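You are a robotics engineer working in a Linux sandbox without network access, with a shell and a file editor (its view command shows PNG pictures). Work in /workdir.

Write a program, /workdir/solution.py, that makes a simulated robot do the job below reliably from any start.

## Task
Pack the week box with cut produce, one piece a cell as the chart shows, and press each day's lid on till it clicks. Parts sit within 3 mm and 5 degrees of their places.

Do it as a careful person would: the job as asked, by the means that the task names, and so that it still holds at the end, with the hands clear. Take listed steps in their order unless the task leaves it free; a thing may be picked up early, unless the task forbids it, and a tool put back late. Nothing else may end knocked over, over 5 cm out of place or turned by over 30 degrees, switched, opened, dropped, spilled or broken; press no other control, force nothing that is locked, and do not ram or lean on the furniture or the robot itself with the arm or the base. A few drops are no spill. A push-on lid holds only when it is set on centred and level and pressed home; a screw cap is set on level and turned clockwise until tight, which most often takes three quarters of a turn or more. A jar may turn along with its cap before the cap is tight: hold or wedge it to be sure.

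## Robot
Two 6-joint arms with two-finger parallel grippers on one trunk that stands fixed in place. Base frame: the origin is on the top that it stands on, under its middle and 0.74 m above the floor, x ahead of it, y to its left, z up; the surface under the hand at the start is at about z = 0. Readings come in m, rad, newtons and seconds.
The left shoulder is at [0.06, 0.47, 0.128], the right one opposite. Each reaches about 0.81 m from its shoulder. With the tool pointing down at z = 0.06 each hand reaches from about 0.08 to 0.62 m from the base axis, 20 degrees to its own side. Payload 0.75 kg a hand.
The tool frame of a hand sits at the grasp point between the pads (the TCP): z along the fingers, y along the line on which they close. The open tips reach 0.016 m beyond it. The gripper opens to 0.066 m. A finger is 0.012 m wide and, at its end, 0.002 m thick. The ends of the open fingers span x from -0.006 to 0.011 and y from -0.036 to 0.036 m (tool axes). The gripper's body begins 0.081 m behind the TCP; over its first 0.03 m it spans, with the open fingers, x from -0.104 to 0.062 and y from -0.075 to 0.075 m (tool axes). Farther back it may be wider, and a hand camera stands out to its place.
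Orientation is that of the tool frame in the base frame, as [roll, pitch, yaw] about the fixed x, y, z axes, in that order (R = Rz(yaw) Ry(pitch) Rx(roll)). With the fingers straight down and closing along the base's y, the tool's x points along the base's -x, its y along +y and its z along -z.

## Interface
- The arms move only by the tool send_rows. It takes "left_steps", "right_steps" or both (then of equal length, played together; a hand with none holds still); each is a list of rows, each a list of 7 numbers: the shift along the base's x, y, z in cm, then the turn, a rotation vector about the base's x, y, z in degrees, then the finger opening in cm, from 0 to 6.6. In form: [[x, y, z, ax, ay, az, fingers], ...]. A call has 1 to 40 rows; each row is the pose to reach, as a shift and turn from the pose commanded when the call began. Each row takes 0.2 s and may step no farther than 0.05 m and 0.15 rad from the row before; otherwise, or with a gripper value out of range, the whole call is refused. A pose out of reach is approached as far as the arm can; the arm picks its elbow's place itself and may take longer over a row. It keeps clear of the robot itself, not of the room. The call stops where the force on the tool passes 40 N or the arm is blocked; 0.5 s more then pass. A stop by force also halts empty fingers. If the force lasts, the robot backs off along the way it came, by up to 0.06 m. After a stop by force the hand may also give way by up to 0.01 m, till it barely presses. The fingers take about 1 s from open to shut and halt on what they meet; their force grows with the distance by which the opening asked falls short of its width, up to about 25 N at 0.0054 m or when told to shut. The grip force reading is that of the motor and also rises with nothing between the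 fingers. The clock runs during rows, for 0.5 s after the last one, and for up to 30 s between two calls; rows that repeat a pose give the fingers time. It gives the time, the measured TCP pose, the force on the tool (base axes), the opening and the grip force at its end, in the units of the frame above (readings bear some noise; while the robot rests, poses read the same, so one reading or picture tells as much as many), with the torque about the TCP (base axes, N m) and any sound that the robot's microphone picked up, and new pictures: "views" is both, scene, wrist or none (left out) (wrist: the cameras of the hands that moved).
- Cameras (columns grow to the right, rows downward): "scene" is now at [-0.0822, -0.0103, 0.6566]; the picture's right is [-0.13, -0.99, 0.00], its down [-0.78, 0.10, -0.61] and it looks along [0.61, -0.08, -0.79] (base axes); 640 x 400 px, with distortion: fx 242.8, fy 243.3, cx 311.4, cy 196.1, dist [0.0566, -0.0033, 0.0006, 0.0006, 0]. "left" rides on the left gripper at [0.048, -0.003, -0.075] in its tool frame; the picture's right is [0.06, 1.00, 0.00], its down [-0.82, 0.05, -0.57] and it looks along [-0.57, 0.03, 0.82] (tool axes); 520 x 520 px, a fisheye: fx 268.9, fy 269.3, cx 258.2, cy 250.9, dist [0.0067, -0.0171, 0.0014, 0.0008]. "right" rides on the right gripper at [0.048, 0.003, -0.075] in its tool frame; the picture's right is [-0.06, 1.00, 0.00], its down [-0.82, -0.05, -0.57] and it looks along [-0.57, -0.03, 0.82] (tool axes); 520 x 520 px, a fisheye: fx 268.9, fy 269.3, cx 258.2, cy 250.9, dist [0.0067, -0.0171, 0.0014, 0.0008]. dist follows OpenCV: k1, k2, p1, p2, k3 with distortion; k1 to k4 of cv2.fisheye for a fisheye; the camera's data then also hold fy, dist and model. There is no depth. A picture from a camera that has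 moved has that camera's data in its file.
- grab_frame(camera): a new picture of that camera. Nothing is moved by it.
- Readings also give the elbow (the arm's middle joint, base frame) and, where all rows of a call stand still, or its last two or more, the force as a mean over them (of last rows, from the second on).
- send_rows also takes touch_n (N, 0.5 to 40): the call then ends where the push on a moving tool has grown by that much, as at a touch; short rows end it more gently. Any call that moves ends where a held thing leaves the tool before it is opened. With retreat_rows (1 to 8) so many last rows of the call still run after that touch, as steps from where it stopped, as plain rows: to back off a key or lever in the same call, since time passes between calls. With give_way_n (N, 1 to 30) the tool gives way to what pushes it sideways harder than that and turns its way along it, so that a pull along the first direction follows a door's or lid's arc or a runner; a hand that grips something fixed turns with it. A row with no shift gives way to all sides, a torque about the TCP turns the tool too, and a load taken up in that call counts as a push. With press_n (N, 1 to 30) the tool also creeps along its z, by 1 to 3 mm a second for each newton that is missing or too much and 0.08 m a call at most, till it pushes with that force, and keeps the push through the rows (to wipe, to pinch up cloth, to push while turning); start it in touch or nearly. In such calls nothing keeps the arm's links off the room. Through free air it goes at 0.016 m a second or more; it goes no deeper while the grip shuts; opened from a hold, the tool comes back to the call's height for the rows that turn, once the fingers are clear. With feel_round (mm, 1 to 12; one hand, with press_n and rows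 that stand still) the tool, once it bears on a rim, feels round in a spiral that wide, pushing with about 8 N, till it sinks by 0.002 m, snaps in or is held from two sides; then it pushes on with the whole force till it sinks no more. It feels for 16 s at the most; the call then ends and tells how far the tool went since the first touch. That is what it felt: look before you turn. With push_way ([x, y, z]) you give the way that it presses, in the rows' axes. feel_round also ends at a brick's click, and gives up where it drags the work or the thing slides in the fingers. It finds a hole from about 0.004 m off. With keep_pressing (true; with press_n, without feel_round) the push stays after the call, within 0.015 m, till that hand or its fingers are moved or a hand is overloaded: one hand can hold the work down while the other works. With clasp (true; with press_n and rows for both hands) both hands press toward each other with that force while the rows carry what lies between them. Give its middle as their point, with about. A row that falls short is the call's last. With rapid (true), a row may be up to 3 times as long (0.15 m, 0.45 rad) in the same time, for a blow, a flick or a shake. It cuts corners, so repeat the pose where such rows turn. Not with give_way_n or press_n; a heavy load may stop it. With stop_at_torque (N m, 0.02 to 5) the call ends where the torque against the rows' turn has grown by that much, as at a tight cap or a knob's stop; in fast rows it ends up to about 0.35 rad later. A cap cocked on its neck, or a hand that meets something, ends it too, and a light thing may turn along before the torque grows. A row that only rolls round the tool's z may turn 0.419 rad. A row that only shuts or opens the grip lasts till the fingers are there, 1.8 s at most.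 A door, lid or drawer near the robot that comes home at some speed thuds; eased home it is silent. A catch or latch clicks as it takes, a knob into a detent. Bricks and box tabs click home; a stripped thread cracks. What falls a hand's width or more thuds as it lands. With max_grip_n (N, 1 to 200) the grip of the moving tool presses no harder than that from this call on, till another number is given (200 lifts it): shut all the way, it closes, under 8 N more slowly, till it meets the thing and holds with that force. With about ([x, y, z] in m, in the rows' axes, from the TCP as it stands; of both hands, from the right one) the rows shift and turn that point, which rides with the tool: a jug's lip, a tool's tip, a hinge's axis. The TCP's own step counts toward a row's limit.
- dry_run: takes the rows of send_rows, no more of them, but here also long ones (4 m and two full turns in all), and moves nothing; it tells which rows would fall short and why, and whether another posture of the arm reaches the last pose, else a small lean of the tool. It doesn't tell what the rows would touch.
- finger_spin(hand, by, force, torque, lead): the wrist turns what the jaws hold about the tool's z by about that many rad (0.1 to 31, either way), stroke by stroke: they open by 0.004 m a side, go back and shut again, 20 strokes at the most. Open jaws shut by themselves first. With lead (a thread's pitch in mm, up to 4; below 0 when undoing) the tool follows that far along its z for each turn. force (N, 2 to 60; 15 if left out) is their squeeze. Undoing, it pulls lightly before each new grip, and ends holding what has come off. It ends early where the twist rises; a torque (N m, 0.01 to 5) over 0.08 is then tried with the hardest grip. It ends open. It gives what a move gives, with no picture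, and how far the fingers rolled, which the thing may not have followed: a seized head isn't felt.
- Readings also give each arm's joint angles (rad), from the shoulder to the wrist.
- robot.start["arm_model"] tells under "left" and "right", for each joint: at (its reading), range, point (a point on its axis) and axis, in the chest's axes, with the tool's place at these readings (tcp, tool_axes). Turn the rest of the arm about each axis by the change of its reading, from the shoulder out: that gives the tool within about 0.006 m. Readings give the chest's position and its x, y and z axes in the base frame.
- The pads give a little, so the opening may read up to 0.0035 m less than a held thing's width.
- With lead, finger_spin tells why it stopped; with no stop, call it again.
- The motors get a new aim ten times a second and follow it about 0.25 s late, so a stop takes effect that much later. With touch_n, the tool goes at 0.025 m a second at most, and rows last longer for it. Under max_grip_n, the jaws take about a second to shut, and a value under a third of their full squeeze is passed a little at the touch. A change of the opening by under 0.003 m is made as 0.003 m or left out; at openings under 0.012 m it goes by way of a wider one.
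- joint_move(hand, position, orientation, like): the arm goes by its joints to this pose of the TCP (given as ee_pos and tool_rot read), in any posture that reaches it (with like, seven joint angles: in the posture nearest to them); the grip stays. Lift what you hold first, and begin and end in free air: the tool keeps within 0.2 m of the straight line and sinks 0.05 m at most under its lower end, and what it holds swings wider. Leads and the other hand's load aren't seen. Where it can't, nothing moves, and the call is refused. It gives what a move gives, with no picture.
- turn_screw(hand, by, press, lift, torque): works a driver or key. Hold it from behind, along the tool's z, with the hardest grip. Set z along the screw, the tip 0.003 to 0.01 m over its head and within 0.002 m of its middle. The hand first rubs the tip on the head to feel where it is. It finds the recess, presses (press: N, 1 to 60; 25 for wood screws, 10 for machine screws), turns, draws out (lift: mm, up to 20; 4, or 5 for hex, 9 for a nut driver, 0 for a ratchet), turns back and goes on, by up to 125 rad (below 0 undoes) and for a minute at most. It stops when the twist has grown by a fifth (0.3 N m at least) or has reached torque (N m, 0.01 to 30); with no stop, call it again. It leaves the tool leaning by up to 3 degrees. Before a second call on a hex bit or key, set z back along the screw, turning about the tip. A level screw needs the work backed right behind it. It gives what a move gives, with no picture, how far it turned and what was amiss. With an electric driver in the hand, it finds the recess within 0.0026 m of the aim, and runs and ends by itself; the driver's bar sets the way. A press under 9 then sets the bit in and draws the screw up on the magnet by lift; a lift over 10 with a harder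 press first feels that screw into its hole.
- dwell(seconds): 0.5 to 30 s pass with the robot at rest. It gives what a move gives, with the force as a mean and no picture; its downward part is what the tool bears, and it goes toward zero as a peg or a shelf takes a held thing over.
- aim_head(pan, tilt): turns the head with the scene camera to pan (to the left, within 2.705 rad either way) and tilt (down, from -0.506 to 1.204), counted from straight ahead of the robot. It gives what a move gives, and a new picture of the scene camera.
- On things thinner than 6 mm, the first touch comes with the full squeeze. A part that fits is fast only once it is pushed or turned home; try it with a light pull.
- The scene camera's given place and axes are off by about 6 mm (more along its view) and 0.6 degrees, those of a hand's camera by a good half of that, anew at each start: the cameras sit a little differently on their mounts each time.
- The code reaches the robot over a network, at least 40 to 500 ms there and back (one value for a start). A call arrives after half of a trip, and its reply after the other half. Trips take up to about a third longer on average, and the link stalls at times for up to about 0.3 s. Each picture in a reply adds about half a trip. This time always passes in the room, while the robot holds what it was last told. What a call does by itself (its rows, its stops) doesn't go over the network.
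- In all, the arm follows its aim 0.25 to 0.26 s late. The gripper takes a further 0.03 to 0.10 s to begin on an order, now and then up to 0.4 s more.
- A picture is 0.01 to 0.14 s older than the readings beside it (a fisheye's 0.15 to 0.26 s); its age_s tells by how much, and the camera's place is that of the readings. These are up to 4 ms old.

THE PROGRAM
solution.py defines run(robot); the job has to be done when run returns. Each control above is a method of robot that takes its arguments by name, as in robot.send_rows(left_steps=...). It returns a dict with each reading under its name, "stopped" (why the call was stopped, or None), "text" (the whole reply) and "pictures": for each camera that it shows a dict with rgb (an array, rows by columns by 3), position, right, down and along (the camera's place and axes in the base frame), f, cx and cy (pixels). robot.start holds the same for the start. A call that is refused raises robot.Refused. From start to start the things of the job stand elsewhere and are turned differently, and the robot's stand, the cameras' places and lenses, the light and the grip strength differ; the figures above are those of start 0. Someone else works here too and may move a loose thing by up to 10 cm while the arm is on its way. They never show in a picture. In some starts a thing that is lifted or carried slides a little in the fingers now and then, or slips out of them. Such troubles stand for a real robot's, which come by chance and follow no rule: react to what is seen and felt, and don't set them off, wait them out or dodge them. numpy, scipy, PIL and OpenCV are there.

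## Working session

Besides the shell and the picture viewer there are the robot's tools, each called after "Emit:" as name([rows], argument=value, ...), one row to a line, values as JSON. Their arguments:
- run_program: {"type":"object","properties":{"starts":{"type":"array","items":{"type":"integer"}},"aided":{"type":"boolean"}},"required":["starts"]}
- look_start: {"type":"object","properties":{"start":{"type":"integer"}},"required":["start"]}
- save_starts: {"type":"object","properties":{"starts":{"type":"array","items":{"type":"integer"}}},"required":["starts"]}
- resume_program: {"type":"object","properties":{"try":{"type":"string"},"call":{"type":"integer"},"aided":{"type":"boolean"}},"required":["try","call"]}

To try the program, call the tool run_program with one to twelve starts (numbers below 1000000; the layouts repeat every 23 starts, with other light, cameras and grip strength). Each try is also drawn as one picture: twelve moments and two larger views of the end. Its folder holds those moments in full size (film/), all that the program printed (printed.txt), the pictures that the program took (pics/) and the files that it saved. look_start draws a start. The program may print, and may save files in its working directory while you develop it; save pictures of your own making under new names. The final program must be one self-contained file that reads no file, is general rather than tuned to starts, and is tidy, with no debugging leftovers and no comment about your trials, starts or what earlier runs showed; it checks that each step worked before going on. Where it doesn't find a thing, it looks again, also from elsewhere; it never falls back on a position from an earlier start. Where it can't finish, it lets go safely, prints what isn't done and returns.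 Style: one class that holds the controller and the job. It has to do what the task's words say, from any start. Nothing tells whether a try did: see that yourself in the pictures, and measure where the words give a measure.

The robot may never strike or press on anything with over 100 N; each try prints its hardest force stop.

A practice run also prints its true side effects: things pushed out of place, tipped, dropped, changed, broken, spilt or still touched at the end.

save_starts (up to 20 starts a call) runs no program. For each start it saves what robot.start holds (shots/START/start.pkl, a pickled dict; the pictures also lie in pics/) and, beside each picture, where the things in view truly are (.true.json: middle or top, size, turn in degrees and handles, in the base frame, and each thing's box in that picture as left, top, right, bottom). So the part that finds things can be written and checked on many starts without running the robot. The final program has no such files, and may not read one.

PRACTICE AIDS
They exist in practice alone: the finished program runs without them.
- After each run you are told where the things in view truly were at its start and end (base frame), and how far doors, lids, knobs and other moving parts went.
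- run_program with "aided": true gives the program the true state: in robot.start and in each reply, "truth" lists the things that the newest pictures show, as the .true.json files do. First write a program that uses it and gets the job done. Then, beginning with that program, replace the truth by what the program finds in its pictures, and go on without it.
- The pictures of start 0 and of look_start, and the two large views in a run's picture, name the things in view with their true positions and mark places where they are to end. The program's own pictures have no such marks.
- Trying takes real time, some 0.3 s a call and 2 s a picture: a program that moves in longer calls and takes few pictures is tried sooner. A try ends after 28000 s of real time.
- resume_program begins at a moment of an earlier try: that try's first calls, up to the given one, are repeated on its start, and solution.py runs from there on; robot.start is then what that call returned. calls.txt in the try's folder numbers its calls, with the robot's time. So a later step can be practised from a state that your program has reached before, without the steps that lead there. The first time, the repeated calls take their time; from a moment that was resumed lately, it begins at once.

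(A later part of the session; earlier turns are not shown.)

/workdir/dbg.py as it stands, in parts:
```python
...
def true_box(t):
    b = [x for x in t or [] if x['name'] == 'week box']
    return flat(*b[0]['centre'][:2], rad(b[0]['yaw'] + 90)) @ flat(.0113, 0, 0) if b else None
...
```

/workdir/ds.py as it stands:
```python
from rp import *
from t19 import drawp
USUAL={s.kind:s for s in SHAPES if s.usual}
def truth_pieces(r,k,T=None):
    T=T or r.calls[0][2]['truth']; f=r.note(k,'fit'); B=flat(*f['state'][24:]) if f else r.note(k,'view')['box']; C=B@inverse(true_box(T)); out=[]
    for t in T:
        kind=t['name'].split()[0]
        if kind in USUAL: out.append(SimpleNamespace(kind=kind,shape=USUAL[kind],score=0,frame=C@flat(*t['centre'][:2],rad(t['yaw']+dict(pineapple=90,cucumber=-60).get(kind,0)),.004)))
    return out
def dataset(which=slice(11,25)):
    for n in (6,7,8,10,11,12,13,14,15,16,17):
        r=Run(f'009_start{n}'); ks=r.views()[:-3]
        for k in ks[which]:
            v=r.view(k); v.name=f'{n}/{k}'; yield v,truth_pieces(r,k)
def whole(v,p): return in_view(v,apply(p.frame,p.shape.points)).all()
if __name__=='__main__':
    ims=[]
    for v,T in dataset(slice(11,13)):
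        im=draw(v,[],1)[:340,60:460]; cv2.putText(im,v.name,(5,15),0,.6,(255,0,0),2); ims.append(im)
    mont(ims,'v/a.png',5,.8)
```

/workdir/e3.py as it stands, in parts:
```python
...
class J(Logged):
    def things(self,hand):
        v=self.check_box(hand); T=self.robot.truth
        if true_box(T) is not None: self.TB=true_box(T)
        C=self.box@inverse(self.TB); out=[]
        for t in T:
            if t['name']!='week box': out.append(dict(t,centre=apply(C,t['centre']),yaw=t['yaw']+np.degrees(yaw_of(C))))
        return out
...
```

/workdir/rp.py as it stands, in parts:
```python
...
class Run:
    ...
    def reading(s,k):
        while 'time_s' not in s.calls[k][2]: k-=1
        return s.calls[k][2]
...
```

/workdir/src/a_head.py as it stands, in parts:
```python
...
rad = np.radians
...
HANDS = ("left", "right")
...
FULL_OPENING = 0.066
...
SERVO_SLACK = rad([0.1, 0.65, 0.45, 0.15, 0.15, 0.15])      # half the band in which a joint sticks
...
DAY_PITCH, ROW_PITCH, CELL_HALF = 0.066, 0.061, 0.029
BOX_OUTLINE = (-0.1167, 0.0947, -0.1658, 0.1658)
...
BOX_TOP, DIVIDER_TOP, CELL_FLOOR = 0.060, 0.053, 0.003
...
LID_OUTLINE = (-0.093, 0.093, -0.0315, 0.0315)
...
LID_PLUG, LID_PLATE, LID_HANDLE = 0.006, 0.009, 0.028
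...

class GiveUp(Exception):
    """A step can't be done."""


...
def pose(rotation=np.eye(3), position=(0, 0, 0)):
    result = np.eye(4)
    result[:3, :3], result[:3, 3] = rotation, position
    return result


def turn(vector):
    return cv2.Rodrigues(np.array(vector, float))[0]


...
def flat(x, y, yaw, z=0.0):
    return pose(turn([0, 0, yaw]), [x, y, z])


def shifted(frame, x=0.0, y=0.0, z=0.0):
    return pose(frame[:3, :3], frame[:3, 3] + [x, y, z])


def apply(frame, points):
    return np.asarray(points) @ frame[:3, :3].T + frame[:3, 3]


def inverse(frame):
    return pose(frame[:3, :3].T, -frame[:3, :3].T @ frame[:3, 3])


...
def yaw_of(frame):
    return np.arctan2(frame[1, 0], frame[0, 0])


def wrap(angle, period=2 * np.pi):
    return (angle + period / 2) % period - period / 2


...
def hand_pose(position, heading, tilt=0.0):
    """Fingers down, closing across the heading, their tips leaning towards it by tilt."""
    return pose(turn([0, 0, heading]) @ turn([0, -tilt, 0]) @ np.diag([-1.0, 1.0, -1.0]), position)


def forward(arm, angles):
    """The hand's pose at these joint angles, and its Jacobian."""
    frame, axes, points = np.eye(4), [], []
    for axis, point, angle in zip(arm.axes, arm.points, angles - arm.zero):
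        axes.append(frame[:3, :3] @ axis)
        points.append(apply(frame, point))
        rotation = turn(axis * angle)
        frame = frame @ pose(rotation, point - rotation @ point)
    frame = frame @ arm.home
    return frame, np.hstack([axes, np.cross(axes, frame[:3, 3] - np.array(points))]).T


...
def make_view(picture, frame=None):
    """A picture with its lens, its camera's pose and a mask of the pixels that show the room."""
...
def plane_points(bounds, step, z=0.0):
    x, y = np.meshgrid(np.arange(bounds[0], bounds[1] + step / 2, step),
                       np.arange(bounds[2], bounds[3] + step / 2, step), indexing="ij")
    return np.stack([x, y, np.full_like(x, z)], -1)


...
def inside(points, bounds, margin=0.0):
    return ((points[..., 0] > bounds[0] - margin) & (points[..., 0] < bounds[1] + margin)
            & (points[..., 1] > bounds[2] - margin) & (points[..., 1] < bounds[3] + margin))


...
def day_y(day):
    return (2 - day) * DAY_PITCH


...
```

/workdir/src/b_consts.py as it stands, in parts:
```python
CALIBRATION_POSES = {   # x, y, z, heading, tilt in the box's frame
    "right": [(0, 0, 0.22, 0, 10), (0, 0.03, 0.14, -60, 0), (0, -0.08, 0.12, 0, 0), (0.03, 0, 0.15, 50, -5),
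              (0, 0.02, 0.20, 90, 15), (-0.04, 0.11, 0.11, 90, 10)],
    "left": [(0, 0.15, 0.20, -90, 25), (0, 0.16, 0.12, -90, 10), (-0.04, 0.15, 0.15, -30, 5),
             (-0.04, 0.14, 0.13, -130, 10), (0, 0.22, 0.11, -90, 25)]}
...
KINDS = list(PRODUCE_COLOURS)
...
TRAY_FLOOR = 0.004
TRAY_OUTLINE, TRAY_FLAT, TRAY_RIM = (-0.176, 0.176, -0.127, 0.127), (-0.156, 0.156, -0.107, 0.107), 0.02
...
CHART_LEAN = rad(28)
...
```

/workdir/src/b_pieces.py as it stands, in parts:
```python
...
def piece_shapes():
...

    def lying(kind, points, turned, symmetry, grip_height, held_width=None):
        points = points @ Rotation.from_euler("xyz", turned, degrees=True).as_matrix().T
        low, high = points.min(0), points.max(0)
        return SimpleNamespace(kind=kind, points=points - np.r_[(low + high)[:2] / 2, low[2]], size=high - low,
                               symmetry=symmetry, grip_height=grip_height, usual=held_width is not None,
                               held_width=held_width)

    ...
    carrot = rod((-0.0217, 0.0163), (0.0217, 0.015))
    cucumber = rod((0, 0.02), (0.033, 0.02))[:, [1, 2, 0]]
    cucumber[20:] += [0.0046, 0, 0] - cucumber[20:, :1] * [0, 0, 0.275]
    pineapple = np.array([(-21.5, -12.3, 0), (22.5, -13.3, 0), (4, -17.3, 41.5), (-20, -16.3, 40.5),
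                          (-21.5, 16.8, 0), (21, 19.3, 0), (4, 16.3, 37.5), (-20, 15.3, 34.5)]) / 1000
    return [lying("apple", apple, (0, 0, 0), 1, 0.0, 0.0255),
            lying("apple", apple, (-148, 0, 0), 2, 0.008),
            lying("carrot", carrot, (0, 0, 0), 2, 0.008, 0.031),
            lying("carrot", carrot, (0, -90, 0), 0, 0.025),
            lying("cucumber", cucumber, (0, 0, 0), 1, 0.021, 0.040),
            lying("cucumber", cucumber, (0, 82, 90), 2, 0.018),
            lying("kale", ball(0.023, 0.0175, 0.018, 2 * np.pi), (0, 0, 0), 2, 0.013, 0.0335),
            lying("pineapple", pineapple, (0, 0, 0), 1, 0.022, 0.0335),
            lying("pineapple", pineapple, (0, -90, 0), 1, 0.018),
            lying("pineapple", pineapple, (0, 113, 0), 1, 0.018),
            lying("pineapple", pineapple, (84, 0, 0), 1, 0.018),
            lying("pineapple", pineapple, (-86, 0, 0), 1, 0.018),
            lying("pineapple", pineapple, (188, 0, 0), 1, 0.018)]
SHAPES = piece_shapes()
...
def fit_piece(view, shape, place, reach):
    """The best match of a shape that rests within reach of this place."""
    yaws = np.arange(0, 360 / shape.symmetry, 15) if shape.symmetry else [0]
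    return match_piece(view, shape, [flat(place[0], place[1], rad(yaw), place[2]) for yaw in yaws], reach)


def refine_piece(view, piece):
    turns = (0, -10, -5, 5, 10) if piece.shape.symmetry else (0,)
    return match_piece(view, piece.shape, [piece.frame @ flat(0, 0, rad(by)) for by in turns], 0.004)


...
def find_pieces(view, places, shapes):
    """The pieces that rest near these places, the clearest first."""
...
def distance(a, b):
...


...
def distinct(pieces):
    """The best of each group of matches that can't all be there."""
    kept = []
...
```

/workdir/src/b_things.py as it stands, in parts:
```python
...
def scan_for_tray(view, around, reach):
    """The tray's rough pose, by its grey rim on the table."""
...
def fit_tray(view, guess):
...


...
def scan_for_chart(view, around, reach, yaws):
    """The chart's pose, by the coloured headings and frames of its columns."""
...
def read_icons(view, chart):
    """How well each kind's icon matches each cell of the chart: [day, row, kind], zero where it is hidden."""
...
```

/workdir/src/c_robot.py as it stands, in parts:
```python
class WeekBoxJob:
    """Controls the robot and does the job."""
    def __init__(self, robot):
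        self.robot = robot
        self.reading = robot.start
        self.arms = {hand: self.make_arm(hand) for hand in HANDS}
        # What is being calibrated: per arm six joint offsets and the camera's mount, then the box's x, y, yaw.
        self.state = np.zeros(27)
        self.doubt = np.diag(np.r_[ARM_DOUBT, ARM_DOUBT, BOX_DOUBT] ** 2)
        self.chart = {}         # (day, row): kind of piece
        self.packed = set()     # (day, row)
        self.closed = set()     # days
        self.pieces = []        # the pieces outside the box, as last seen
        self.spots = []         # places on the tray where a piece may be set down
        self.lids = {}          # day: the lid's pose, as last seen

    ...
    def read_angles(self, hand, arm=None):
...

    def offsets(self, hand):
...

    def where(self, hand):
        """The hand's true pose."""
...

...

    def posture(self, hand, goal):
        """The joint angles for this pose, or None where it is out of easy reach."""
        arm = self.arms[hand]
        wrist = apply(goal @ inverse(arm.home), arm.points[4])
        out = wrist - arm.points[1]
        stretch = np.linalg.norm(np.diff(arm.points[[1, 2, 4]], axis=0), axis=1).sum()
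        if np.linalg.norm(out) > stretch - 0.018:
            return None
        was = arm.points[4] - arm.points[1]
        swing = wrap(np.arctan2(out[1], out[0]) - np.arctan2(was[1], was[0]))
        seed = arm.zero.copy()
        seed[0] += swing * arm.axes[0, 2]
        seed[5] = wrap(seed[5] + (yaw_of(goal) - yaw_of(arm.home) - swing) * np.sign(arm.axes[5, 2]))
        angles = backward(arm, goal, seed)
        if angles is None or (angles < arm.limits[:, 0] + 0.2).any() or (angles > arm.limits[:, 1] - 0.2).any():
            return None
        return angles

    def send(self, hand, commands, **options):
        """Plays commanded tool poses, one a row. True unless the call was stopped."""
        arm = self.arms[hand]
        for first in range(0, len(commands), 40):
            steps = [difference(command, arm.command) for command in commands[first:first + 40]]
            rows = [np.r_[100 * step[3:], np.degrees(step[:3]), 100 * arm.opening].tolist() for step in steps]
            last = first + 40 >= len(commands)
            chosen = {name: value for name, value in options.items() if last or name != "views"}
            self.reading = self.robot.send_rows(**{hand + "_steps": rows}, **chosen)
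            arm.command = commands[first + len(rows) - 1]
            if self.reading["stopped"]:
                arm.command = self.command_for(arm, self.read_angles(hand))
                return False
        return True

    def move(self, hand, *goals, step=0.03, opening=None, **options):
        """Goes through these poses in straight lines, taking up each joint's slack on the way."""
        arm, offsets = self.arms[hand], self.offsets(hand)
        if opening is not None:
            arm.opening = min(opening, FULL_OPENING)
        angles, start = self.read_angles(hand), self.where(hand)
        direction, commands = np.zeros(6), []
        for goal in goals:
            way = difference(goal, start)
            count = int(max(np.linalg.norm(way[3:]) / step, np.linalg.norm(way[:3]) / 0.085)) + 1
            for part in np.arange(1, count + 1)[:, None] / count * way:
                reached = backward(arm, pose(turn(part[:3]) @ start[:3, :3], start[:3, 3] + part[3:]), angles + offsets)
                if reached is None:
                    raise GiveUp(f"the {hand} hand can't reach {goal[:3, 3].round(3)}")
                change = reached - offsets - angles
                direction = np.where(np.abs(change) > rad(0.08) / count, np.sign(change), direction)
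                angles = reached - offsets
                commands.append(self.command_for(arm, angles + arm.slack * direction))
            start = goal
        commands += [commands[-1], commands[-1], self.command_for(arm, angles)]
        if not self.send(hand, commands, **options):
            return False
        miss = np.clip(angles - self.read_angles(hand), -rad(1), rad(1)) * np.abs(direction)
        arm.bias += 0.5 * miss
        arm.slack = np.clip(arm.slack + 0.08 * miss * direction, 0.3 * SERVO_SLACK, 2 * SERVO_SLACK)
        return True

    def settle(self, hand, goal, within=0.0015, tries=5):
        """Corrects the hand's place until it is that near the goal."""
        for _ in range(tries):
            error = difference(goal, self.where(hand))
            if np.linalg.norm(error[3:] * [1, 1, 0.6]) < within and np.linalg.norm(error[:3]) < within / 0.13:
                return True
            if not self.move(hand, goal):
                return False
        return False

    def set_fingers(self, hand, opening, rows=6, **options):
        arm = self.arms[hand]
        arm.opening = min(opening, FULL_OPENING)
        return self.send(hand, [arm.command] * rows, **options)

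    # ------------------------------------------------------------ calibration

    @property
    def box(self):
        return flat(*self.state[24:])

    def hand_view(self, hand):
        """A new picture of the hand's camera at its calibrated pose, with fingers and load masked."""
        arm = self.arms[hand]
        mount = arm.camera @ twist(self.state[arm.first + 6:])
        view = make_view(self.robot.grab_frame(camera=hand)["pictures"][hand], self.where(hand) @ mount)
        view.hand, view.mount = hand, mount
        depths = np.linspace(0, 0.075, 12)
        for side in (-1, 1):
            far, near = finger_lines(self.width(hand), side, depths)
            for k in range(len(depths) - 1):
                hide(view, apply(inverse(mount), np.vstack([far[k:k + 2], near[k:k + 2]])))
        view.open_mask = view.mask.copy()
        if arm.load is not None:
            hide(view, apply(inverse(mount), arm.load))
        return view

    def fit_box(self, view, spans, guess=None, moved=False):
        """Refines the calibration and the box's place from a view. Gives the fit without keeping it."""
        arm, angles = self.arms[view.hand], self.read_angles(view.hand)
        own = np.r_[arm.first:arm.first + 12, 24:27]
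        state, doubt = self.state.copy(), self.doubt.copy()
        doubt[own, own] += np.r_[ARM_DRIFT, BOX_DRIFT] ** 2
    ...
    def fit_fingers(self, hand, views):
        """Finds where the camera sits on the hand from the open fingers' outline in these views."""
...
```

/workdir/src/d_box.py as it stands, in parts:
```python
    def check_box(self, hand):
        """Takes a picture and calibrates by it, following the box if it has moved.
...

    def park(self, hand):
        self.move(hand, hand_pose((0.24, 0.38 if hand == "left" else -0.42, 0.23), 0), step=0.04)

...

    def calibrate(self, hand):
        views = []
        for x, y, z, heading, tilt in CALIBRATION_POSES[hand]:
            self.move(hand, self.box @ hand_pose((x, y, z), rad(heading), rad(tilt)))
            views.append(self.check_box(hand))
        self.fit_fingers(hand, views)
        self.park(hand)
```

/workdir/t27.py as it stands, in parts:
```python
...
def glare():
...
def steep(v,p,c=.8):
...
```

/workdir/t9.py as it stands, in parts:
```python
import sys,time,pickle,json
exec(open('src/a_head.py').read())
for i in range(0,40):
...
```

```bash
cd /workdir && python3 - <<'EOF'
s=open('src/a_head.py').read()
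s=s.replace('''class GiveUp(Exception):
    """A step can't be done."""
''','''class Setback(Exception):
    """A step went wrong, and may be tried again."""


class GiveUp(Exception):
    """The job can't go on."""
''')
s=s.replace('''def forward(arm, angles):''','''def drawn_back(frame, z):
    """A hand's pose drawn back along its fingers to this height."""
    return frame @ pose(position=[0, 0, (z - frame[2, 3]) / frame[2, 2]])


def at_height(frame, z):
    return shifted(frame, z=z - frame[2, 3])


def forward(arm, angles):''')
open('src/a_head.py','w').write(s)

s=open('src/c_robot.py').read()
s=s.replace('''        self.spots = []         # places on the tray where a piece may be set down
''','''        self.tray = self.card = None        # the poses of the tray and of the chart
''')
s=s.replace('''    def move(self, hand, *goals, step=0.03, opening=None, **options):
        """Goes through these poses in straight lines, taking up each joint's slack on the way."""''','''    def move(self, hand, *goals, step=0.03, opening=None, free=True, **options):
        """Goes through these poses in straight lines, taking up each joint's slack on the way.

        Where it ends in free air, the miss improves the next command."""''')
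s=s.replace('raise GiveUp(f"the {hand} hand can\'t reach','raise Setback(f"the {hand} hand can\'t reach')
s=s.replace('''        if not self.send(hand, commands, **options):
            return False
        miss = np.clip(angles - self.read_angles(hand), -rad(1), rad(1)) * np.abs(direction)
        arm.bias += 0.5 * miss
        arm.slack = np.clip(arm.slack + 0.08 * miss * direction, 0.3 * SERVO_SLACK, 2 * SERVO_SLACK)
        return True
''','''        if not self.send(hand, commands, **options):
            raise Setback(f"the {hand} hand was stopped: {self.reading['stopped']}")
        if free:
            miss = np.clip(angles - self.read_angles(hand), -rad(1), rad(1)) * np.abs(direction)
            arm.bias += 0.5 * miss
            arm.slack = np.clip(arm.slack + 0.08 * miss * direction, 0.3 * SERVO_SLACK, 2 * SERVO_SLACK)
''')
s=s.replace('''                return True
            if not self.move(hand, goal):
                return False
        return False
''','''                return
            self.move(hand, goal)

    def travel(self, hand, *goals, height=TRAVEL_HEIGHT, **options):
        """Rises to this height if lower, goes over the goals, and comes down on the last one."""
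        arm, start = self.arms[hand], self.where(hand)
        way = [drawn_back(each, height) if each[2, 3] < height - 0.003 else each for each in (start, *goals)]
        angles = self.posture(hand, way[1], margin=0)
        if angles is not None:      # the wrist turns the way that its range allows
            halfway = forward(arm, (angles + self.read_angles(hand) + self.offsets(hand)) / 2)[0]
            if abs(angles[5] - self.read_angles(hand)[5]) > 1.5:
                way.insert(1, pose(halfway[:3, :3], (way[0][:3, 3] + way[1][:3, 3]) / 2))
        self.move(hand, *[each for each in way if each is not start and each is not goals[-1]], goals[-1], **options)

    def park(self, hand):
        goal = hand_pose(PARKING[hand], 0)
        if distance(self.where(hand), goal) > 0.02:
            self.travel(hand, goal, step=0.04, opening=FULL_OPENING)

    def make_way_for(self, hand):
        self.park(HANDS[1 - HANDS.index(hand)])

    def bearing(self, hand, place):
        """The direction and distance of a place from the hand's shoulder."""
        x, y = place[:2] - self.arms[hand].points[0, :2]
        return np.arctan2(y, x), np.hypot(x, y)

    def within_reach(self, hand, goal):
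        """This pose, brought as far towards easy reach as need be."""
        direction, reach = self.bearing(hand, goal[:3, 3])
        for shift in np.linspace(0, 0.35 - reach, 40):
            nearer = shifted(goal, shift * np.cos(direction), shift * np.sin(direction))
            if self.posture(hand, nearer) is not None:
                break
        return nearer
''')
s=s.replace('''    def posture(self, hand, goal):''','''    def posture(self, hand, goal, margin=0.018):''').replace("stretch - 0.018","stretch - margin")
open('src/c_robot.py','w').write(s)

s=open('src/d_box.py').read()
s=s[:s.index('    def park(self, hand)')]+'''    def calibrate(self, hand):
        """Shows the box to the hand's camera from several sides. Gives the views."""
        self.make_way_for(hand)
        views = []
        for x, y, z, heading, tilt in CALIBRATION_POSES[hand]:
            self.move(hand, self.within_reach(hand, self.box @ hand_pose((x, y, z), rad(heading), rad(tilt))))
            views.append(self.check_box(hand))
        if sum(view.shows_box for view in views) < 3:
            raise Setback(f"the {hand} hand's camera doesn't make out the box")
        self.fit_fingers(hand, views)
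        return views
'''
open('src/d_box.py','w').write(s)

s=open('src/b_pieces.py').read()
s=s.replace('''    def lying(kind, points, turned, symmetry, grip_height, held_width=None):''','''    def lying(kind, points, turned, symmetry, grip_height, held_width=None, is_round=False):''')
s=s.replace('''held_width=held_width)''','''held_width=held_width, is_round=is_round)''')
s=s.replace('''(0, -90, 0), 0, 0.025)''','''(0, -90, 0), 0, 0.025, is_round=True)''').replace('''0.021, 0.040)''','''0.019, 0.040, is_round=True)''')
open('src/b_pieces.py','w').write(s)
EOF
cat >> src/b_consts.py <<'EOF'

PARKING = {"left": (0.24, 0.38, 0.23), "right": (0.24, -0.42, 0.23)}
TRAVEL_HEIGHT = 0.10                # of empty fingertips
CARRY_HEIGHT = BOX_TOP + 0.018      # of a carried piece's underside
TILTS = rad([0, 6, 12, 18, 24, -10])
PRODUCE_GRIP, LID_GRIP = 6, 25      # newtons
TABLE, TERRAIN_STEP = (0.0, 0.8, -0.7, 0.6), 0.002
EOF
cat > src/e_look.py <<'EOF'

    # ------------------------------------------------------------ looking

    def head_views(self):
        """Pictures of the head's camera, from one direction after another."""
        yield make_view(self.robot.grab_frame(camera="scene")["pictures"]["scene"])
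        for pan, tilt in ((-0.2, 0.85), (-0.6, 0.9), (0.3, 0.9)):
            self.reading = self.robot.aim_head(pan=pan, tilt=tilt)
            yield make_view(self.reading["pictures"]["scene"])

    def find_things(self):
        """Finds the box, the tray and the chart roughly. Gives the view that shows the chart."""
        for hand in HANDS:
            self.park(hand)
        found = {}
        for view in self.head_views():
            scans = {"box": (scan_for_box, 0.45, flat(0.33, -0.05, 0), (0.2, 0.35), rad(np.arange(-30, 31, 3))),
                     "tray": (scan_for_tray, 0.6, flat(0.33, 0.05, 0), (0.2, 0.35)),
                     "chart": (scan_for_chart, 0.55, flat(0.56, -0.1, 0), (0.15, 0.25), rad(np.arange(-20, 21, 5)))}
            for name in scans.keys() - found.keys():
                scan_for, least, *arguments = scans[name]
                score, frame = scan_for(view, *arguments)
                if score > least:
                    found[name] = frame, view
            if len(found) == len(scans):
                box, self.tray, self.card = (found[name][0] for name in scans)
                self.state[24:] = *box[:2, 3], yaw_of(box)
                return found["chart"][1]
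        raise GiveUp("not found: " + ", ".join(scans.keys() - found.keys()))

    def read_chart(self, head_view):
        """Reads the chart with the head's camera and the right hand's, until no cell is in doubt."""
        matches = read_icons(head_view, self.card)
        evidence = matches * (matches.max(2, keepdims=True) > 0.55)
        for k, (back, aside) in enumerate(((0.25, -0.02), (0.24, 0.07), (0.22, -0.1), (0.18, 0.1), (0.18, -0.03))):
            foot = flat(*self.card[:2, 3], np.arctan2(-self.card[0, 1], self.card[1, 1]))
            self.travel("right", self.within_reach("right", foot @ hand_pose((-back, aside, 0.2), 0, rad(10))))
            view = self.check_box("right")
            score, card = scan_for_chart(view, foot, (0.04, 0.04), rad(np.arange(-10, 11, 2.5)))
            if score > 0.55:
                self.card, matches = card, read_icons(view, card)
                evidence += matches * (matches.max(2, keepdims=True) > 0.55)
            ranked = np.sort(evidence, axis=2)
            if (ranked[..., -1] - ranked[..., -2]).min() > (0.3 if k < 2 else 0.15):
                self.chart = {cell: KINDS[evidence[cell].argmax()] for cell in np.ndindex(evidence.shape[:2])}
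                return
        raise GiveUp("the chart can't be read")

    def check_tray(self, view, reach=0.12):
        """Follows the tray's rim in this view."""
        tray, share = fit_tray(view, self.tray)
        if share < 0.75 and reach:
            tray, share = fit_tray(view, scan_for_tray(view, self.tray, (reach, reach))[1])
        if share > 0.75:
            self.tray = tray

    def floor_at(self, places):
        """The height at which a piece would rest at these places."""
        on_tray, on_box = (inside(apply(inverse(frame), places), outline)
                           for frame, outline in ((self.tray, TRAY_OUTLINE), (self.box, BOX_OUTLINE)))
        return np.where(on_box, BOX_TOP - 0.01, np.where(on_tray, TRAY_FLOOR, 0.0))

    def places_near(self, centre, reach):
        places = plane_points((-reach, reach, -reach, reach), 0.04).reshape(-1, 3)
        places = places[np.linalg.norm(places, axis=1) < reach + 0.01] + centre * [1, 1, 0]
        places[:, 2] = self.floor_at(places)
        return places

    def wanted(self, kind):
        """How many pieces of this kind are still to be packed."""
        return sum(own == kind for cell, own in self.chart.items() if cell not in self.packed)

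    def remember(self, found):
        """Adds these pieces to those known, keeping the clearest of each kind, as many as are wanted."""
        ranked = distinct(self.pieces + found)
        self.pieces = [piece for kind in KINDS for piece in [each for each in ranked if each.kind == kind][:self.wanted(kind)]]

    def overlook(self, hand, centre, heading, height=0.24):
        """A view of the surroundings of a place."""
        self.make_way_for(hand)
        self.travel(hand, self.within_reach(hand, hand_pose((*centre[:2], height), heading)), opening=FULL_OPENING)
        return self.check_box(hand)

    def survey_tray(self):
        for heading in rad([-90, 0]):
            view = self.overlook("left", self.tray[:3, 3], heading)
            self.check_tray(view)
            places = apply(self.tray, plane_points((-0.14, 0.14, -0.08, 0.08), 0.04, TRAY_FLOOR).reshape(-1, 3))
            found = find_pieces(view, places, [shape for shape in SHAPES if shape.usual])
            self.remember([piece for piece in found if piece.score > 0.45
                           and inside(apply(inverse(self.tray), piece.frame[:3, 3]), TRAY_FLAT, -0.012)])

    def look_at_piece(self, hand, piece):
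        """Looks at a piece from where the hand is, and corrects what is known of it. None if it isn't there."""
        view = self.check_box(hand)
        self.check_tray(view, reach=0)
        place = piece.frame[:3, 3]
        shapes = [shape for shape in SHAPES if shape.usual or shape.kind == piece.kind]
        seen = max((refine_piece(view, fit_piece(view, shape, place, 0.014)) for shape in shapes),
                   key=lambda each: each.score + 0.05 * (each.kind == piece.kind))
        self.pieces.remove(piece)
        if seen.score < 0.4:
            return None
        self.pieces.append(seen)
        return seen
EOF
cat > src/f_plan.py <<'EOF'

    # ------------------------------------------------------------ planning

    def terrain(self, without=None):
        """Two height maps: of the things that may not be touched, and of the tray and the other pieces."""
        firm, loose = np.zeros((2, *plane_points(TABLE, TERRAIN_STEP).shape[:2]), np.float32)

        def raise_to(heights, points, z):
            cv2.fillConvexPoly(heights, cv2.convexHull(np.int32((points[:, 1::-1] - TABLE[2::-2]) / TERRAIN_STEP + 0.5)), float(z))

        def corners(frame, bounds, margin=0.0):
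            return apply(frame, [(x, y, 0) for x in (bounds[0] - margin, bounds[1] + margin)
                                 for y in (bounds[2] - margin, bounds[3] + margin)])

        for share in np.linspace(1, 0, 5):
            raise_to(loose, corners(self.tray, TRAY_FLAT, 0.02 * share), TRAY_FLOOR + (TRAY_RIM - TRAY_FLOOR) * share)
        for piece in self.pieces:
            points = apply(piece.frame, piece.shape.points)
            for level in piece.shape.size[2] * np.array([0, 0.4, 0.7]) * (piece is not without):
                if piece is not without:
                    raise_to(loose, points[piece.shape.points[:, 2] >= level], piece.frame[2, 3] + level + 0.3 * piece.shape.size[2])
        for lid in self.lids.values():
            if lid is not without:
                raise_to(firm, corners(lid, LID_OUTLINE), lid[2, 3] + LID_PLATE)
        raise_to(firm, corners(self.box, BOX_OUTLINE, 0.003), BOX_TOP + 0.004)
        for up in np.arange(0, 0.3, 0.02):
            points = corners(self.card, (up, 0.3, -0.21, 0.21), 0.008)
            raise_to(firm, points, apply(self.card, [up + 0.02, 0, 0])[2])
        return firm, loose

    @staticmethod
    def crowding(terrain, goal, opening):
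        """The cost of how far the gripper, at this pose, would reach into things."""
        points = apply(goal, gripper_points(opening))
        cells = np.clip(np.int32((points[:, :2] - TABLE[::2]) / TERRAIN_STEP + 0.5), 0, np.array(terrain[0].shape) - 1)
        firm, loose = (np.maximum(heights[tuple(cells.T)] - np.maximum(points[:, 2], 0.006), 0) for heights in terrain)
        return 3000 * firm.max() + 100 * loose.max() + 20 * loose.sum()

    def strain(self, hand, goal, heading, tilt, above):
        """The cost of working at a pose and at the one above it; infinite out of reach."""
        roll = abs(wrap(heading - self.bearing(hand, goal[:3, 3])[0]))
        if roll > rad(140) or any(self.posture(hand, each) is None for each in (above, shifted(goal, z=0.025))):
            return np.inf
        return 0.3 * roll ** 2 + (4 if tilt > 0 else 6) * abs(tilt)

    def grasps(self, hand, piece):
        """The ways in which a hand can take a piece."""
        shape, terrain, found = piece.shape, self.terrain(piece), []
        for turned in rad(np.arange(0, 360, 20 if shape.is_round else 90)):
            points = apply(flat(0, 0, -turned), shape.points)
            width, crosswise = np.ptp(points[:, 1]), not shape.is_round and abs(np.sin(turned)) > 0.5
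            opening = min(width + (0.011 if shape.kind == "apple" else 0.015), FULL_OPENING)
            for tilt in TILTS:
                heading = yaw_of(piece.frame) + turned
                goal = hand_pose(piece.frame[:3, 3] + [0, 0, shape.grip_height], heading, tilt)
                cost = self.strain(hand, goal, heading, tilt, drawn_back(goal, max(TRAVEL_HEIGHT, goal[2, 3] + 0.05)))
                if cost < np.inf:
                    found.append(SimpleNamespace(
                        hand=hand, piece=piece, goal=goal, tilt=tilt, opening=opening, points=points,
                        width=shape.held_width if shape.usual and not crosswise else None,
                        cost=cost + 8 * crosswise + self.crowding(terrain, goal, opening)))
        return found

    def cell_pose(self, cell, heading, tilt, z):
        day, row = cell
        return self.box @ hand_pose(((row - 1) * ROW_PITCH, day_y(day), z), heading, tilt)

    def way_into(self, cell, hand, tilt, points):
        """The cost and the heading, in the box's frame, of the best way to put a piece into a cell."""
        ways = []
        for heading in rad(np.arange(-180, 180, 45)):
            room = CELL_HALF - np.abs(apply(flat(0, 0, heading), points)[:, :2]).max()
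            depth = depth_in_cell(heading, np.ptp(points[:, 1]))
            goal = self.cell_pose(cell, heading, tilt, BOX_TOP)
            cost = self.strain(hand, goal, heading + self.state[26], tilt, at_height(goal, TRAVEL_HEIGHT))
            ways.append((cost + 1000 * max(0.006 - room, 0) + 100 * max(0.012 - depth, 0), heading))
        return min(ways)

    def hand_overs(self, cell, hand, piece):
        """The free spots of the tray from which this hand can pack a piece: cost, place and heading."""
        terrain, found = self.terrain(piece), []
        spots = apply(self.tray, plane_points((-0.12, 0.12, -0.075, 0.075), 0.015, TRAY_FLOOR).reshape(-1, 3))
        spots = [spot for spot in sorted(spots, key=lambda each: self.bearing(hand, each)[1])
                 if all(np.linalg.norm(spot - other.frame[:3, 3]) > 0.054 for other in self.pieces if other is not piece)]
        onward = [self.way_into(cell, hand, tilt, piece.shape.points)[0] for tilt in TILTS]
        for spot in spots[:10]:
            for heading in self.bearing(hand, spot)[0] + rad([-15, 0, 15]):
                for tilt, then in zip(TILTS, onward):
                    goal = hand_pose(spot + [0, 0, piece.shape.grip_height], heading, tilt)
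                    nearby = shifted(goal, 0.008 * np.cos(heading), 0.008 * np.sin(heading))
                    cost = then + self.strain(hand, nearby, heading, tilt, drawn_back(nearby, TRAVEL_HEIGHT))
                    if cost < np.inf:
                        found.append((cost + self.crowding(terrain, goal, piece.shape.size[1] + 0.02), spot, heading))
                        break
        return sorted(found, key=lambda each: each[0])

    def plan(self, cell, piece, hands=HANDS):
        """The best grasp to bring a piece into a cell, or else to a spot for the other hand. None if there is none."""
        plans = []
        for hand in hands:
            grasps = sorted(self.grasps(hand, piece), key=lambda each: each.cost)
            for grasp in grasps:
                if not plans or grasp.cost < min(plan.cost for plan in plans):
                    cost, heading = self.way_into(cell, hand, grasp.tilt, grasp.points)
                    plans.append(SimpleNamespace(cost=grasp.cost + cost, grasp=grasp, heading=heading, spot=None))
            if grasps and min(plan.cost for plan in plans) > RELAY_COST:
                terrain = self.terrain(piece)
                for cost, spot, heading in self.hand_overs(cell, HANDS[1 - HANDS.index(hand)], piece)[:4]:
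                    heading = self.bearing(hand, spot)[0] + wrap(heading - self.bearing(hand, spot)[0], np.pi)
                    for grasp in grasps[:4]:
                        goal = hand_pose(spot + [0, 0, piece.shape.grip_height], heading, grasp.tilt)
                        down = self.strain(hand, goal, heading, grasp.tilt, at_height(goal, TRAVEL_HEIGHT))
                        plans.append(SimpleNamespace(
                            cost=RELAY_COST + grasp.cost + down + self.crowding(terrain, goal, grasp.opening) + cost,
                            grasp=grasp, heading=heading, spot=spot))
        return min((plan for plan in plans if plan.cost < 40), key=lambda plan: plan.cost, default=None)
EOF
cat >> src/b_things.py <<'EOF'


# ---------------------------------------------------------------- the gripper's room

def gripper_points(opening):
    """Points on the outside of the fingers and of the gripper's body, in the hand's frame."""
    behind = np.linspace(0, 0.06, 9)
    fingers = [np.stack([x, side * (opening / 2 + thick), -behind], 1)
               for side in (-1, 1) for x in (-0.005 - 0.367 * behind, 0 * behind, 0.006 + 0.198 * behind)
               for thick in (0 * behind, 0.003 + 0.44 * behind)]
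    return np.vstack(fingers + [plane_points((-0.107, 0.062, -0.075, 0.075), 0.0185, -0.093).reshape(-1, 3)])


def depth_in_cell(heading, width):
    """How far below the rim the fingertips may go to let go of a piece of this width."""
    c, s = np.sort(np.abs([np.cos(heading), np.sin(heading)]))[::-1]
    room = CELL_HALF - 0.001 - c * (width / 2 + 0.0045) - s * 0.006
    return np.clip(room / (0.44 * c + 0.3 * s), 0.003, 0.022)
EOF
echo 'RELAY_COST = 6' >> src/b_consts.py
cat > src/g_pack.py <<'EOF'

    # ------------------------------------------------------------ packing

    def holds(self, hand, width):
        return abs(self.width(hand) - width) < 0.004

    def pick(self, grasp):
        """Takes a piece and lifts it to the height at which it is carried."""
        hand, goal, piece = grasp.hand, grasp.goal, grasp.piece
        floor = piece.frame[2, 3]
        above = drawn_back(goal, floor + piece.shape.size[2] + 0.008)
        self.move(hand, above, opening=grasp.opening)
        self.settle(hand, above)
        for again in range(3):
            if piece.shape.grip_height:
                self.move(hand, goal, step=0.012, free=False)
            else:       # to be held well, it has to be taken at the very bottom
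                self.move(hand, at_height(goal, floor - 0.004 - 0.002 * again), step=0.01, free=False)
                self.move(hand, at_height(goal, self.where(hand)[2, 3] + 0.0005), free=False)
            if self.where(hand)[2, 3] > goal[2, 3] + 0.008:
                raise Setback(f"the fingers didn't get down round the {piece.kind}")
            self.set_fingers(hand, 0, rows=8, max_grip_n=PRODUCE_GRIP)
            width = self.width(hand)
            if 0.015 < width < grasp.opening - 0.004 and (grasp.width is None or abs(width - grasp.width) < 0.006):
                break
            self.set_fingers(hand, grasp.opening)
            if again or piece.shape.grip_height or width < 0.015:
                raise Setback(f"the grip on the {piece.kind} is {1000 * width:.0f} mm wide")
        grasp.held, grasp.hang = width, self.where(hand)[2, 3] - floor
        self.pieces.remove(piece)
        self.arms[hand].load = apply(inverse(self.where(hand)) @ piece.frame, piece.shape.points * 1.15)
        self.move(hand, shifted(goal, z=0.025), drawn_back(shifted(goal, z=0.025), max(CARRY_HEIGHT, floor + 0.03) + grasp.hang),
                  step=0.015)
        self.check_load(grasp)

    def check_load(self, grasp):
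        if self.width(grasp.hand) < grasp.held - 0.008:
            raise Setback(f"the {grasp.piece.kind} has left the fingers")

    def let_go(self, hand, opening):
        self.set_fingers(hand, opening, rows=5)
        self.arms[hand].load = None

    def put_in_cell(self, cell, grasp, heading):
        """Carries the piece along its row, over the cells that are full, and lets it down into its own."""
        hand, height = grasp.hand, CARRY_HEIGHT + grasp.hang
        way = [self.cell_pose(cell, heading, grasp.tilt, height)]
        if apply(inverse(self.box), self.where(hand)[:3, 3])[1] > BOX_OUTLINE[3] and cell[0] > 0:
            way.insert(0, self.within_reach(hand, self.cell_pose((0, cell[1]), heading, grasp.tilt, height)))
        self.travel(hand, *way, height=height)
        for _ in range(4):
            self.check_load(grasp)
            seen = self.check_box(hand).shows_box
            over = self.cell_pose(cell, heading, grasp.tilt, height)
            if seen and distance(over, self.where(hand)) < 0.008:
                break
            self.move(hand, over if seen else self.within_reach(hand, shifted(self.where(hand), z=0.03)))
        else:
            raise Setback("the box isn't seen under the hand")
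        self.settle(hand, at_height(over, height - 0.01))
        goal = at_height(over, BOX_TOP - depth_in_cell(heading, grasp.held + 0.001))
        self.move(hand, goal, step=0.008, free=False)
        self.check_load(grasp)
        if self.where(hand)[2, 3] > goal[2, 3] + 0.008:
            raise Setback(f"the {grasp.piece.kind} doesn't go into its cell")
        self.let_go(hand, self.width(hand) + 0.006)
        self.move(hand, at_height(over, TRAVEL_HEIGHT), step=0.015)
        self.packed.add(cell)
        self.check_cell(hand, cell)

    def check_cell(self, hand, cell):
        self.set_fingers(hand, FULL_OPENING, rows=4)
        self.check_box(hand)

    def put_on_tray(self, grasp, spot, heading):
        hand, piece = grasp.hand, grasp.piece
        goal = hand_pose(spot + [0, 0, grasp.hang], heading, grasp.tilt)
        self.travel(hand, at_height(goal, CARRY_HEIGHT + grasp.hang), height=CARRY_HEIGHT + grasp.hang)
        self.check_load(grasp)
        self.move(hand, shifted(goal, z=0.03), step=0.02)
        self.move(hand, shifted(goal, z=-0.001), step=0.008, free=False)
        self.check_load(grasp)
        self.let_go(hand, grasp.opening)
        turned = heading - yaw_of(grasp.goal @ np.diag([-1, 1, -1, 1]))
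        piece.frame = flat(*spot[:2], yaw_of(piece.frame) + turned, spot[2])
        self.pieces.append(piece)
        self.move(hand, shifted(goal, z=0.02), drawn_back(shifted(goal, z=0.02), TRAVEL_HEIGHT), step=0.015)

    def next_plan(self, cell):
        """The plan for a cell. Pieces near the right arm go first, which clears the spots that both arms reach."""
        best = None
        for piece in sorted((each for each in self.pieces if each.kind == self.chart[cell]),
                            key=lambda each: self.bearing("right", each.frame[:3, 3])[1]):
            plan = self.plan(cell, piece)
            if plan and (best is None or plan.cost < best.cost - 4):
                best = plan
            if best and best.cost < RELAY_COST + 4:
                break
        return best

    def advance(self, cell, plan):
        """Brings a piece one step nearer its cell."""
        for _ in range(3):
            hand, piece = plan.grasp.hand, plan.grasp.piece
            self.make_way_for(hand)
            self.travel(hand, drawn_back(plan.grasp.goal, piece.frame[2, 3] + 0.08), opening=FULL_OPENING)
            seen = self.look_at_piece(hand, piece)
            if seen is None or seen.kind != piece.kind:
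                raise Setback(f"the {piece.kind} isn't where it was")
            plan = self.plan(cell, seen, [hand])
            if plan is None:
                raise Setback(f"the {hand} hand can't take the {piece.kind} as it lies")
            if distance(seen.frame, piece.frame) < 0.01:
                break
        self.pick(plan.grasp)
        if plan.spot is None:
            self.put_in_cell(cell, plan.grasp, plan.heading)
        else:
            self.put_on_tray(plan.grasp, plan.spot, plan.heading)
EOF
cat > t34.py <<'EOF'
from ds import *
CH={(d,r):k for d,l in enumerate(('apple cucumber kale','pineapple apple carrot','cucumber kale pineapple','kale carrot apple','carrot pineapple cucumber')) for r,k in enumerate(l.split())}
for n in sys.argv[1:]:
    start=pickle.load(open(f'shots/{n}/start.pkl','rb')); T=json.load(open(glob.glob(f'shots/{n}/pics/*scene*.true.json')[0]))
    T=T if isinstance(T,list) else T['things']
    j=WeekBoxJob(SimpleNamespace(start=start)); B=true_box(T); j.state[24:]=*B[:2,3],yaw_of(B); j.chart=CH
    j.pieces=[SimpleNamespace(kind=k,shape=USUAL[k],score=1,frame=flat(*t['centre'][:2],rad(t['yaw']+dict(pineapple=90,cucumber=-60).get(k,0)),.004)) for t in T for k in [t['name'].split()[0]] if k in USUAL]
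    if len(j.pieces)<15: print(n,'only',len(j.pieces)); continue
    c=np.mean([p.frame[:3,3] for p in j.pieces],0); A,K=(np.mean([p.frame[:3,3] for p in j.pieces if p.kind==k],0) for k in('apple','kale')); j.tray=flat(c[0],c[1],np.arctan2(*(K-A)[1::-1]))
    j.card=flat(.565,B[1,3]+.035,0)@pose(turn([0,CHART_LEAN-np.pi/2,0])); out=[]; t0=time.time()
    for cell in CH:
        for _ in range(3):
            p=j.next_plan(cell)
            if p is None: out.append('NONE'); break
            g=p.grasp; out.append('%s%s%s t%d c%.1f'%(g.hand[0].upper(),g.piece.kind[:2],'~' if p.spot is not None else '>%d%d h%d'%(*cell,np.degrees(p.heading)),np.degrees(g.tilt)+.5,p.cost))
            if p.spot is None: j.pieces.remove(g.piece); j.packed.add(cell); break
            g.piece.frame=flat(*p.spot[:2],yaw_of(g.piece.frame)+p.heading-yaw_of(g.goal@np.diag([-1,1,-1,1])),.004)
    print(n,'%.0fs'%(time.time()-t0),len(out),' | '.join(out))
EOF
ls shots/0 shots/0/pics; python3 t34.py 0 1 9
```

```text
shots/0:
pics
start.pkl

shots/0/pics:
000_left.json
000_left.png
000_left.true.json
000_right.json
000_right.png
000_right.true.json
000_scene.json
000_scene.png
000_scene.true.jsonTraceback (most recent call last):
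  File "/workdir/t34.py", line 16, in <module>
    if p.spot is None: j.pieces.remove(g.piece); j.packed.add(cell); break
                       ~~~~~~~~~~~~~~~^^^^^^^^^
ValueError: The truth value of an array with more than one element is ambiguous. Use a.any() or a.all()
```

```bash
cd /workdir && sed -i 's/self.pieces.remove(piece)/self.forget(piece)/' src/*.py && sed -i 's/j.pieces.remove(g.piece)/j.forget(g.piece)/' t34.py && python3 - <<'EOF'
s=open('src/e_look.py').read()
s=s.replace('''    def overlook(''','''    def forget(self, piece):
        self.pieces = [other for other in self.pieces if other is not piece]

    def overlook(''')
open('src/e_look.py','w').write(s)
EOF
python3 t34.py 0 1 9
```

```text
0 12s 25 Lap>00 h-90 t0 c6.8 | Lcu>01 h-45 t6 c1.1 | Lka>02 h-45 t18 c2.9 | Lpi>10 h-90 t12 c1.9 | Lap>11 h-45 t18 c8.5 | Lca~ t0 c8.0 | Rca>12 h90 t12 c1.8 | Lcu~ t0 c7.9 | Rcu>20 h45 t12 c1.9 | Lka~ t0 c8.1 | Rka>21 h45 t12 c1.7 | Lpi~ t0 c8.5 | Rpi>22 h90 t12 c1.9 | Lka~ t0 c8.2 | Rka>30 h45 t12 c1.7 | Lca~ t0 c8.4 | Rca>31 h90 t12 c1.8 | Lap~ t0 c12.5 | Rap>32 h0 t12 c5.8 | Lca~ t0 c8.3 | Rca>40 h90 t12 c1.8 | Lpi~ t0 c8.2 | Rpi>41 h0 t12 c1.8 | Lcu~ t0 c7.8 | Rcu>42 h45 t12 c1.9
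1 13s 24 Lap>00 h-90 t0 c6.8 | Lcu>01 h-45 t6 c1.1 | Lka>02 h-45 t18 c2.9 | Lpi>10 h-90 t12 c1.9 | Lap>11 h-45 t18 c8.8 | Lca~ t0 c8.0 | Rca>12 h90 t12 c1.8 | Lcu>20 h-45 t24 c3.6 | Lka~ t0 c8.1 | Rka>21 h45 t12 c1.7 | Lpi~ t0 c8.5 | Rpi>22 h90 t12 c1.9 | Lka~ t0 c8.1 | Rka>30 h45 t12 c1.7 | Lca~ t0 c8.3 | Rca>31 h90 t12 c1.8 | Lap~ t6 c13.1 | Rap>32 h0 t12 c5.8 | Lca~ t0 c8.2 | Rca>40 h90 t12 c1.8 | Lpi~ t0 c8.1 | Rpi>41 h0 t12 c1.9 | Lcu~ t0 c7.8 | Rcu>42 h45 t12 c1.9
9 11s 21 Rap>00 h90 t0 c7.9 | Rcu>01 h45 t12 c1.7 | Rka>02 h45 t18 c2.6 | Rpi>10 h90 t0 c0.8 | Rap>11 h0 t12 c6.0 | Rca>12 h0 t6 c1.2 | Rcu>20 h45 t24 c3.5 | Lka~ t6 c7.2 | Rka>21 h45 t0 c0.0 | Rpi>22 h0 t18 c2.8 | Lka~ t0 c6.4 | Rka>30 h45 t0 c0.0 | Rca>31 h0 t18 c2.6 | Lap~ t0 c10.6 | Rap>32 h0 t0 c4.0 | Lca~ t0 c6.3 | Rca>40 h0 t0 c0.0 | Lpi~ t0 c6.4 | Rpi>41 h0 t0 c0.0 | Lcu~ t0 c6.3 | Rcu>42 h45 t0 c0.4
```

```bash
cd /workdir && cat > t35.py <<'EOF'
from t27 import *
import itertools
E={k:[] for k in KINDS}
for v,T in itertools.chain(dataset(slice(14,25)),glare()):
    for p in T:
        d=p.frame[:3,3]+[0,0,.02]-v.frame[:3,3]
        if whole(v,p) and np.linalg.norm(d)<.17 and steep(v,p,.87):
            S=[refine_piece(v,fit_piece(v,s,p.frame[:3,3],.014)) for s in SHAPES if s.usual or s.kind==p.kind]
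            q=max(S,key=lambda e:e.score+.05*(e.kind==p.kind)); e=inverse(p.frame)@q.frame
            E[p.kind].append([*e[:2,3]*1000,np.degrees(wrap(yaw_of(e),2*np.pi/max(p.shape.symmetry,1))),q.score,q.shape is p.shape,max([x.score for x in S if x.shape is not p.shape])-[x.score for x in S if x.shape is p.shape][0]])
            if q.shape is not p.shape or (abs(E[p.kind][-1][2])>30 and p.kind!='cucumber'): print(v.name,p.kind,q.kind,[i for i,s in enumerate(SHAPES) if s is q.shape],np.round(E[p.kind][-1],2))
for k,e in E.items():
    e=np.array(e); print(k,len(e),'mean',e.mean(0).round(2),'std',e.std(0).round(2)[:3],'min score',e[:,3].min().round(2),'max',np.abs(e[:,:3]).max(0).round(1),e[:,5].max().round(2))
EOF
time python3 t35.py
```

```text
apple 130 mean [ 1.47  0.18  0.35  0.76  1.   -0.3 ] std [0.97 1.32 2.75] min score 0.46 max [ 4.8  3.6 11.1] -0.08
carrot 53 mean [-1.31  0.33  1.35  0.77  1.   -0.24] std [1.33 1.7  1.48] min score 0.54 max [3.3 3.7 4.3] -0.01
cucumber 52 mean [ 0.04  0.48  6.74  0.7   1.   -0.22] std [ 1.07  1.25 18.63] min score 0.39 max [ 2.7  3.3 74.6] -0.01
kale 43 mean [-1.16 -0.11  8.38  0.81  1.   -0.57] std [1.16 1.43 8.79] min score 0.68 max [ 4.6  3.9 28.6] -0.42
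pineapple 78 mean [ 1.11 -0.56  0.3   0.81  1.   -0.28] std [1.4  0.72 1.92] min score 0.43 max [3.7 2.1 6.4] -0.05
real	1m29.854s
user	1m24.075s
sys	0m5.954s
```

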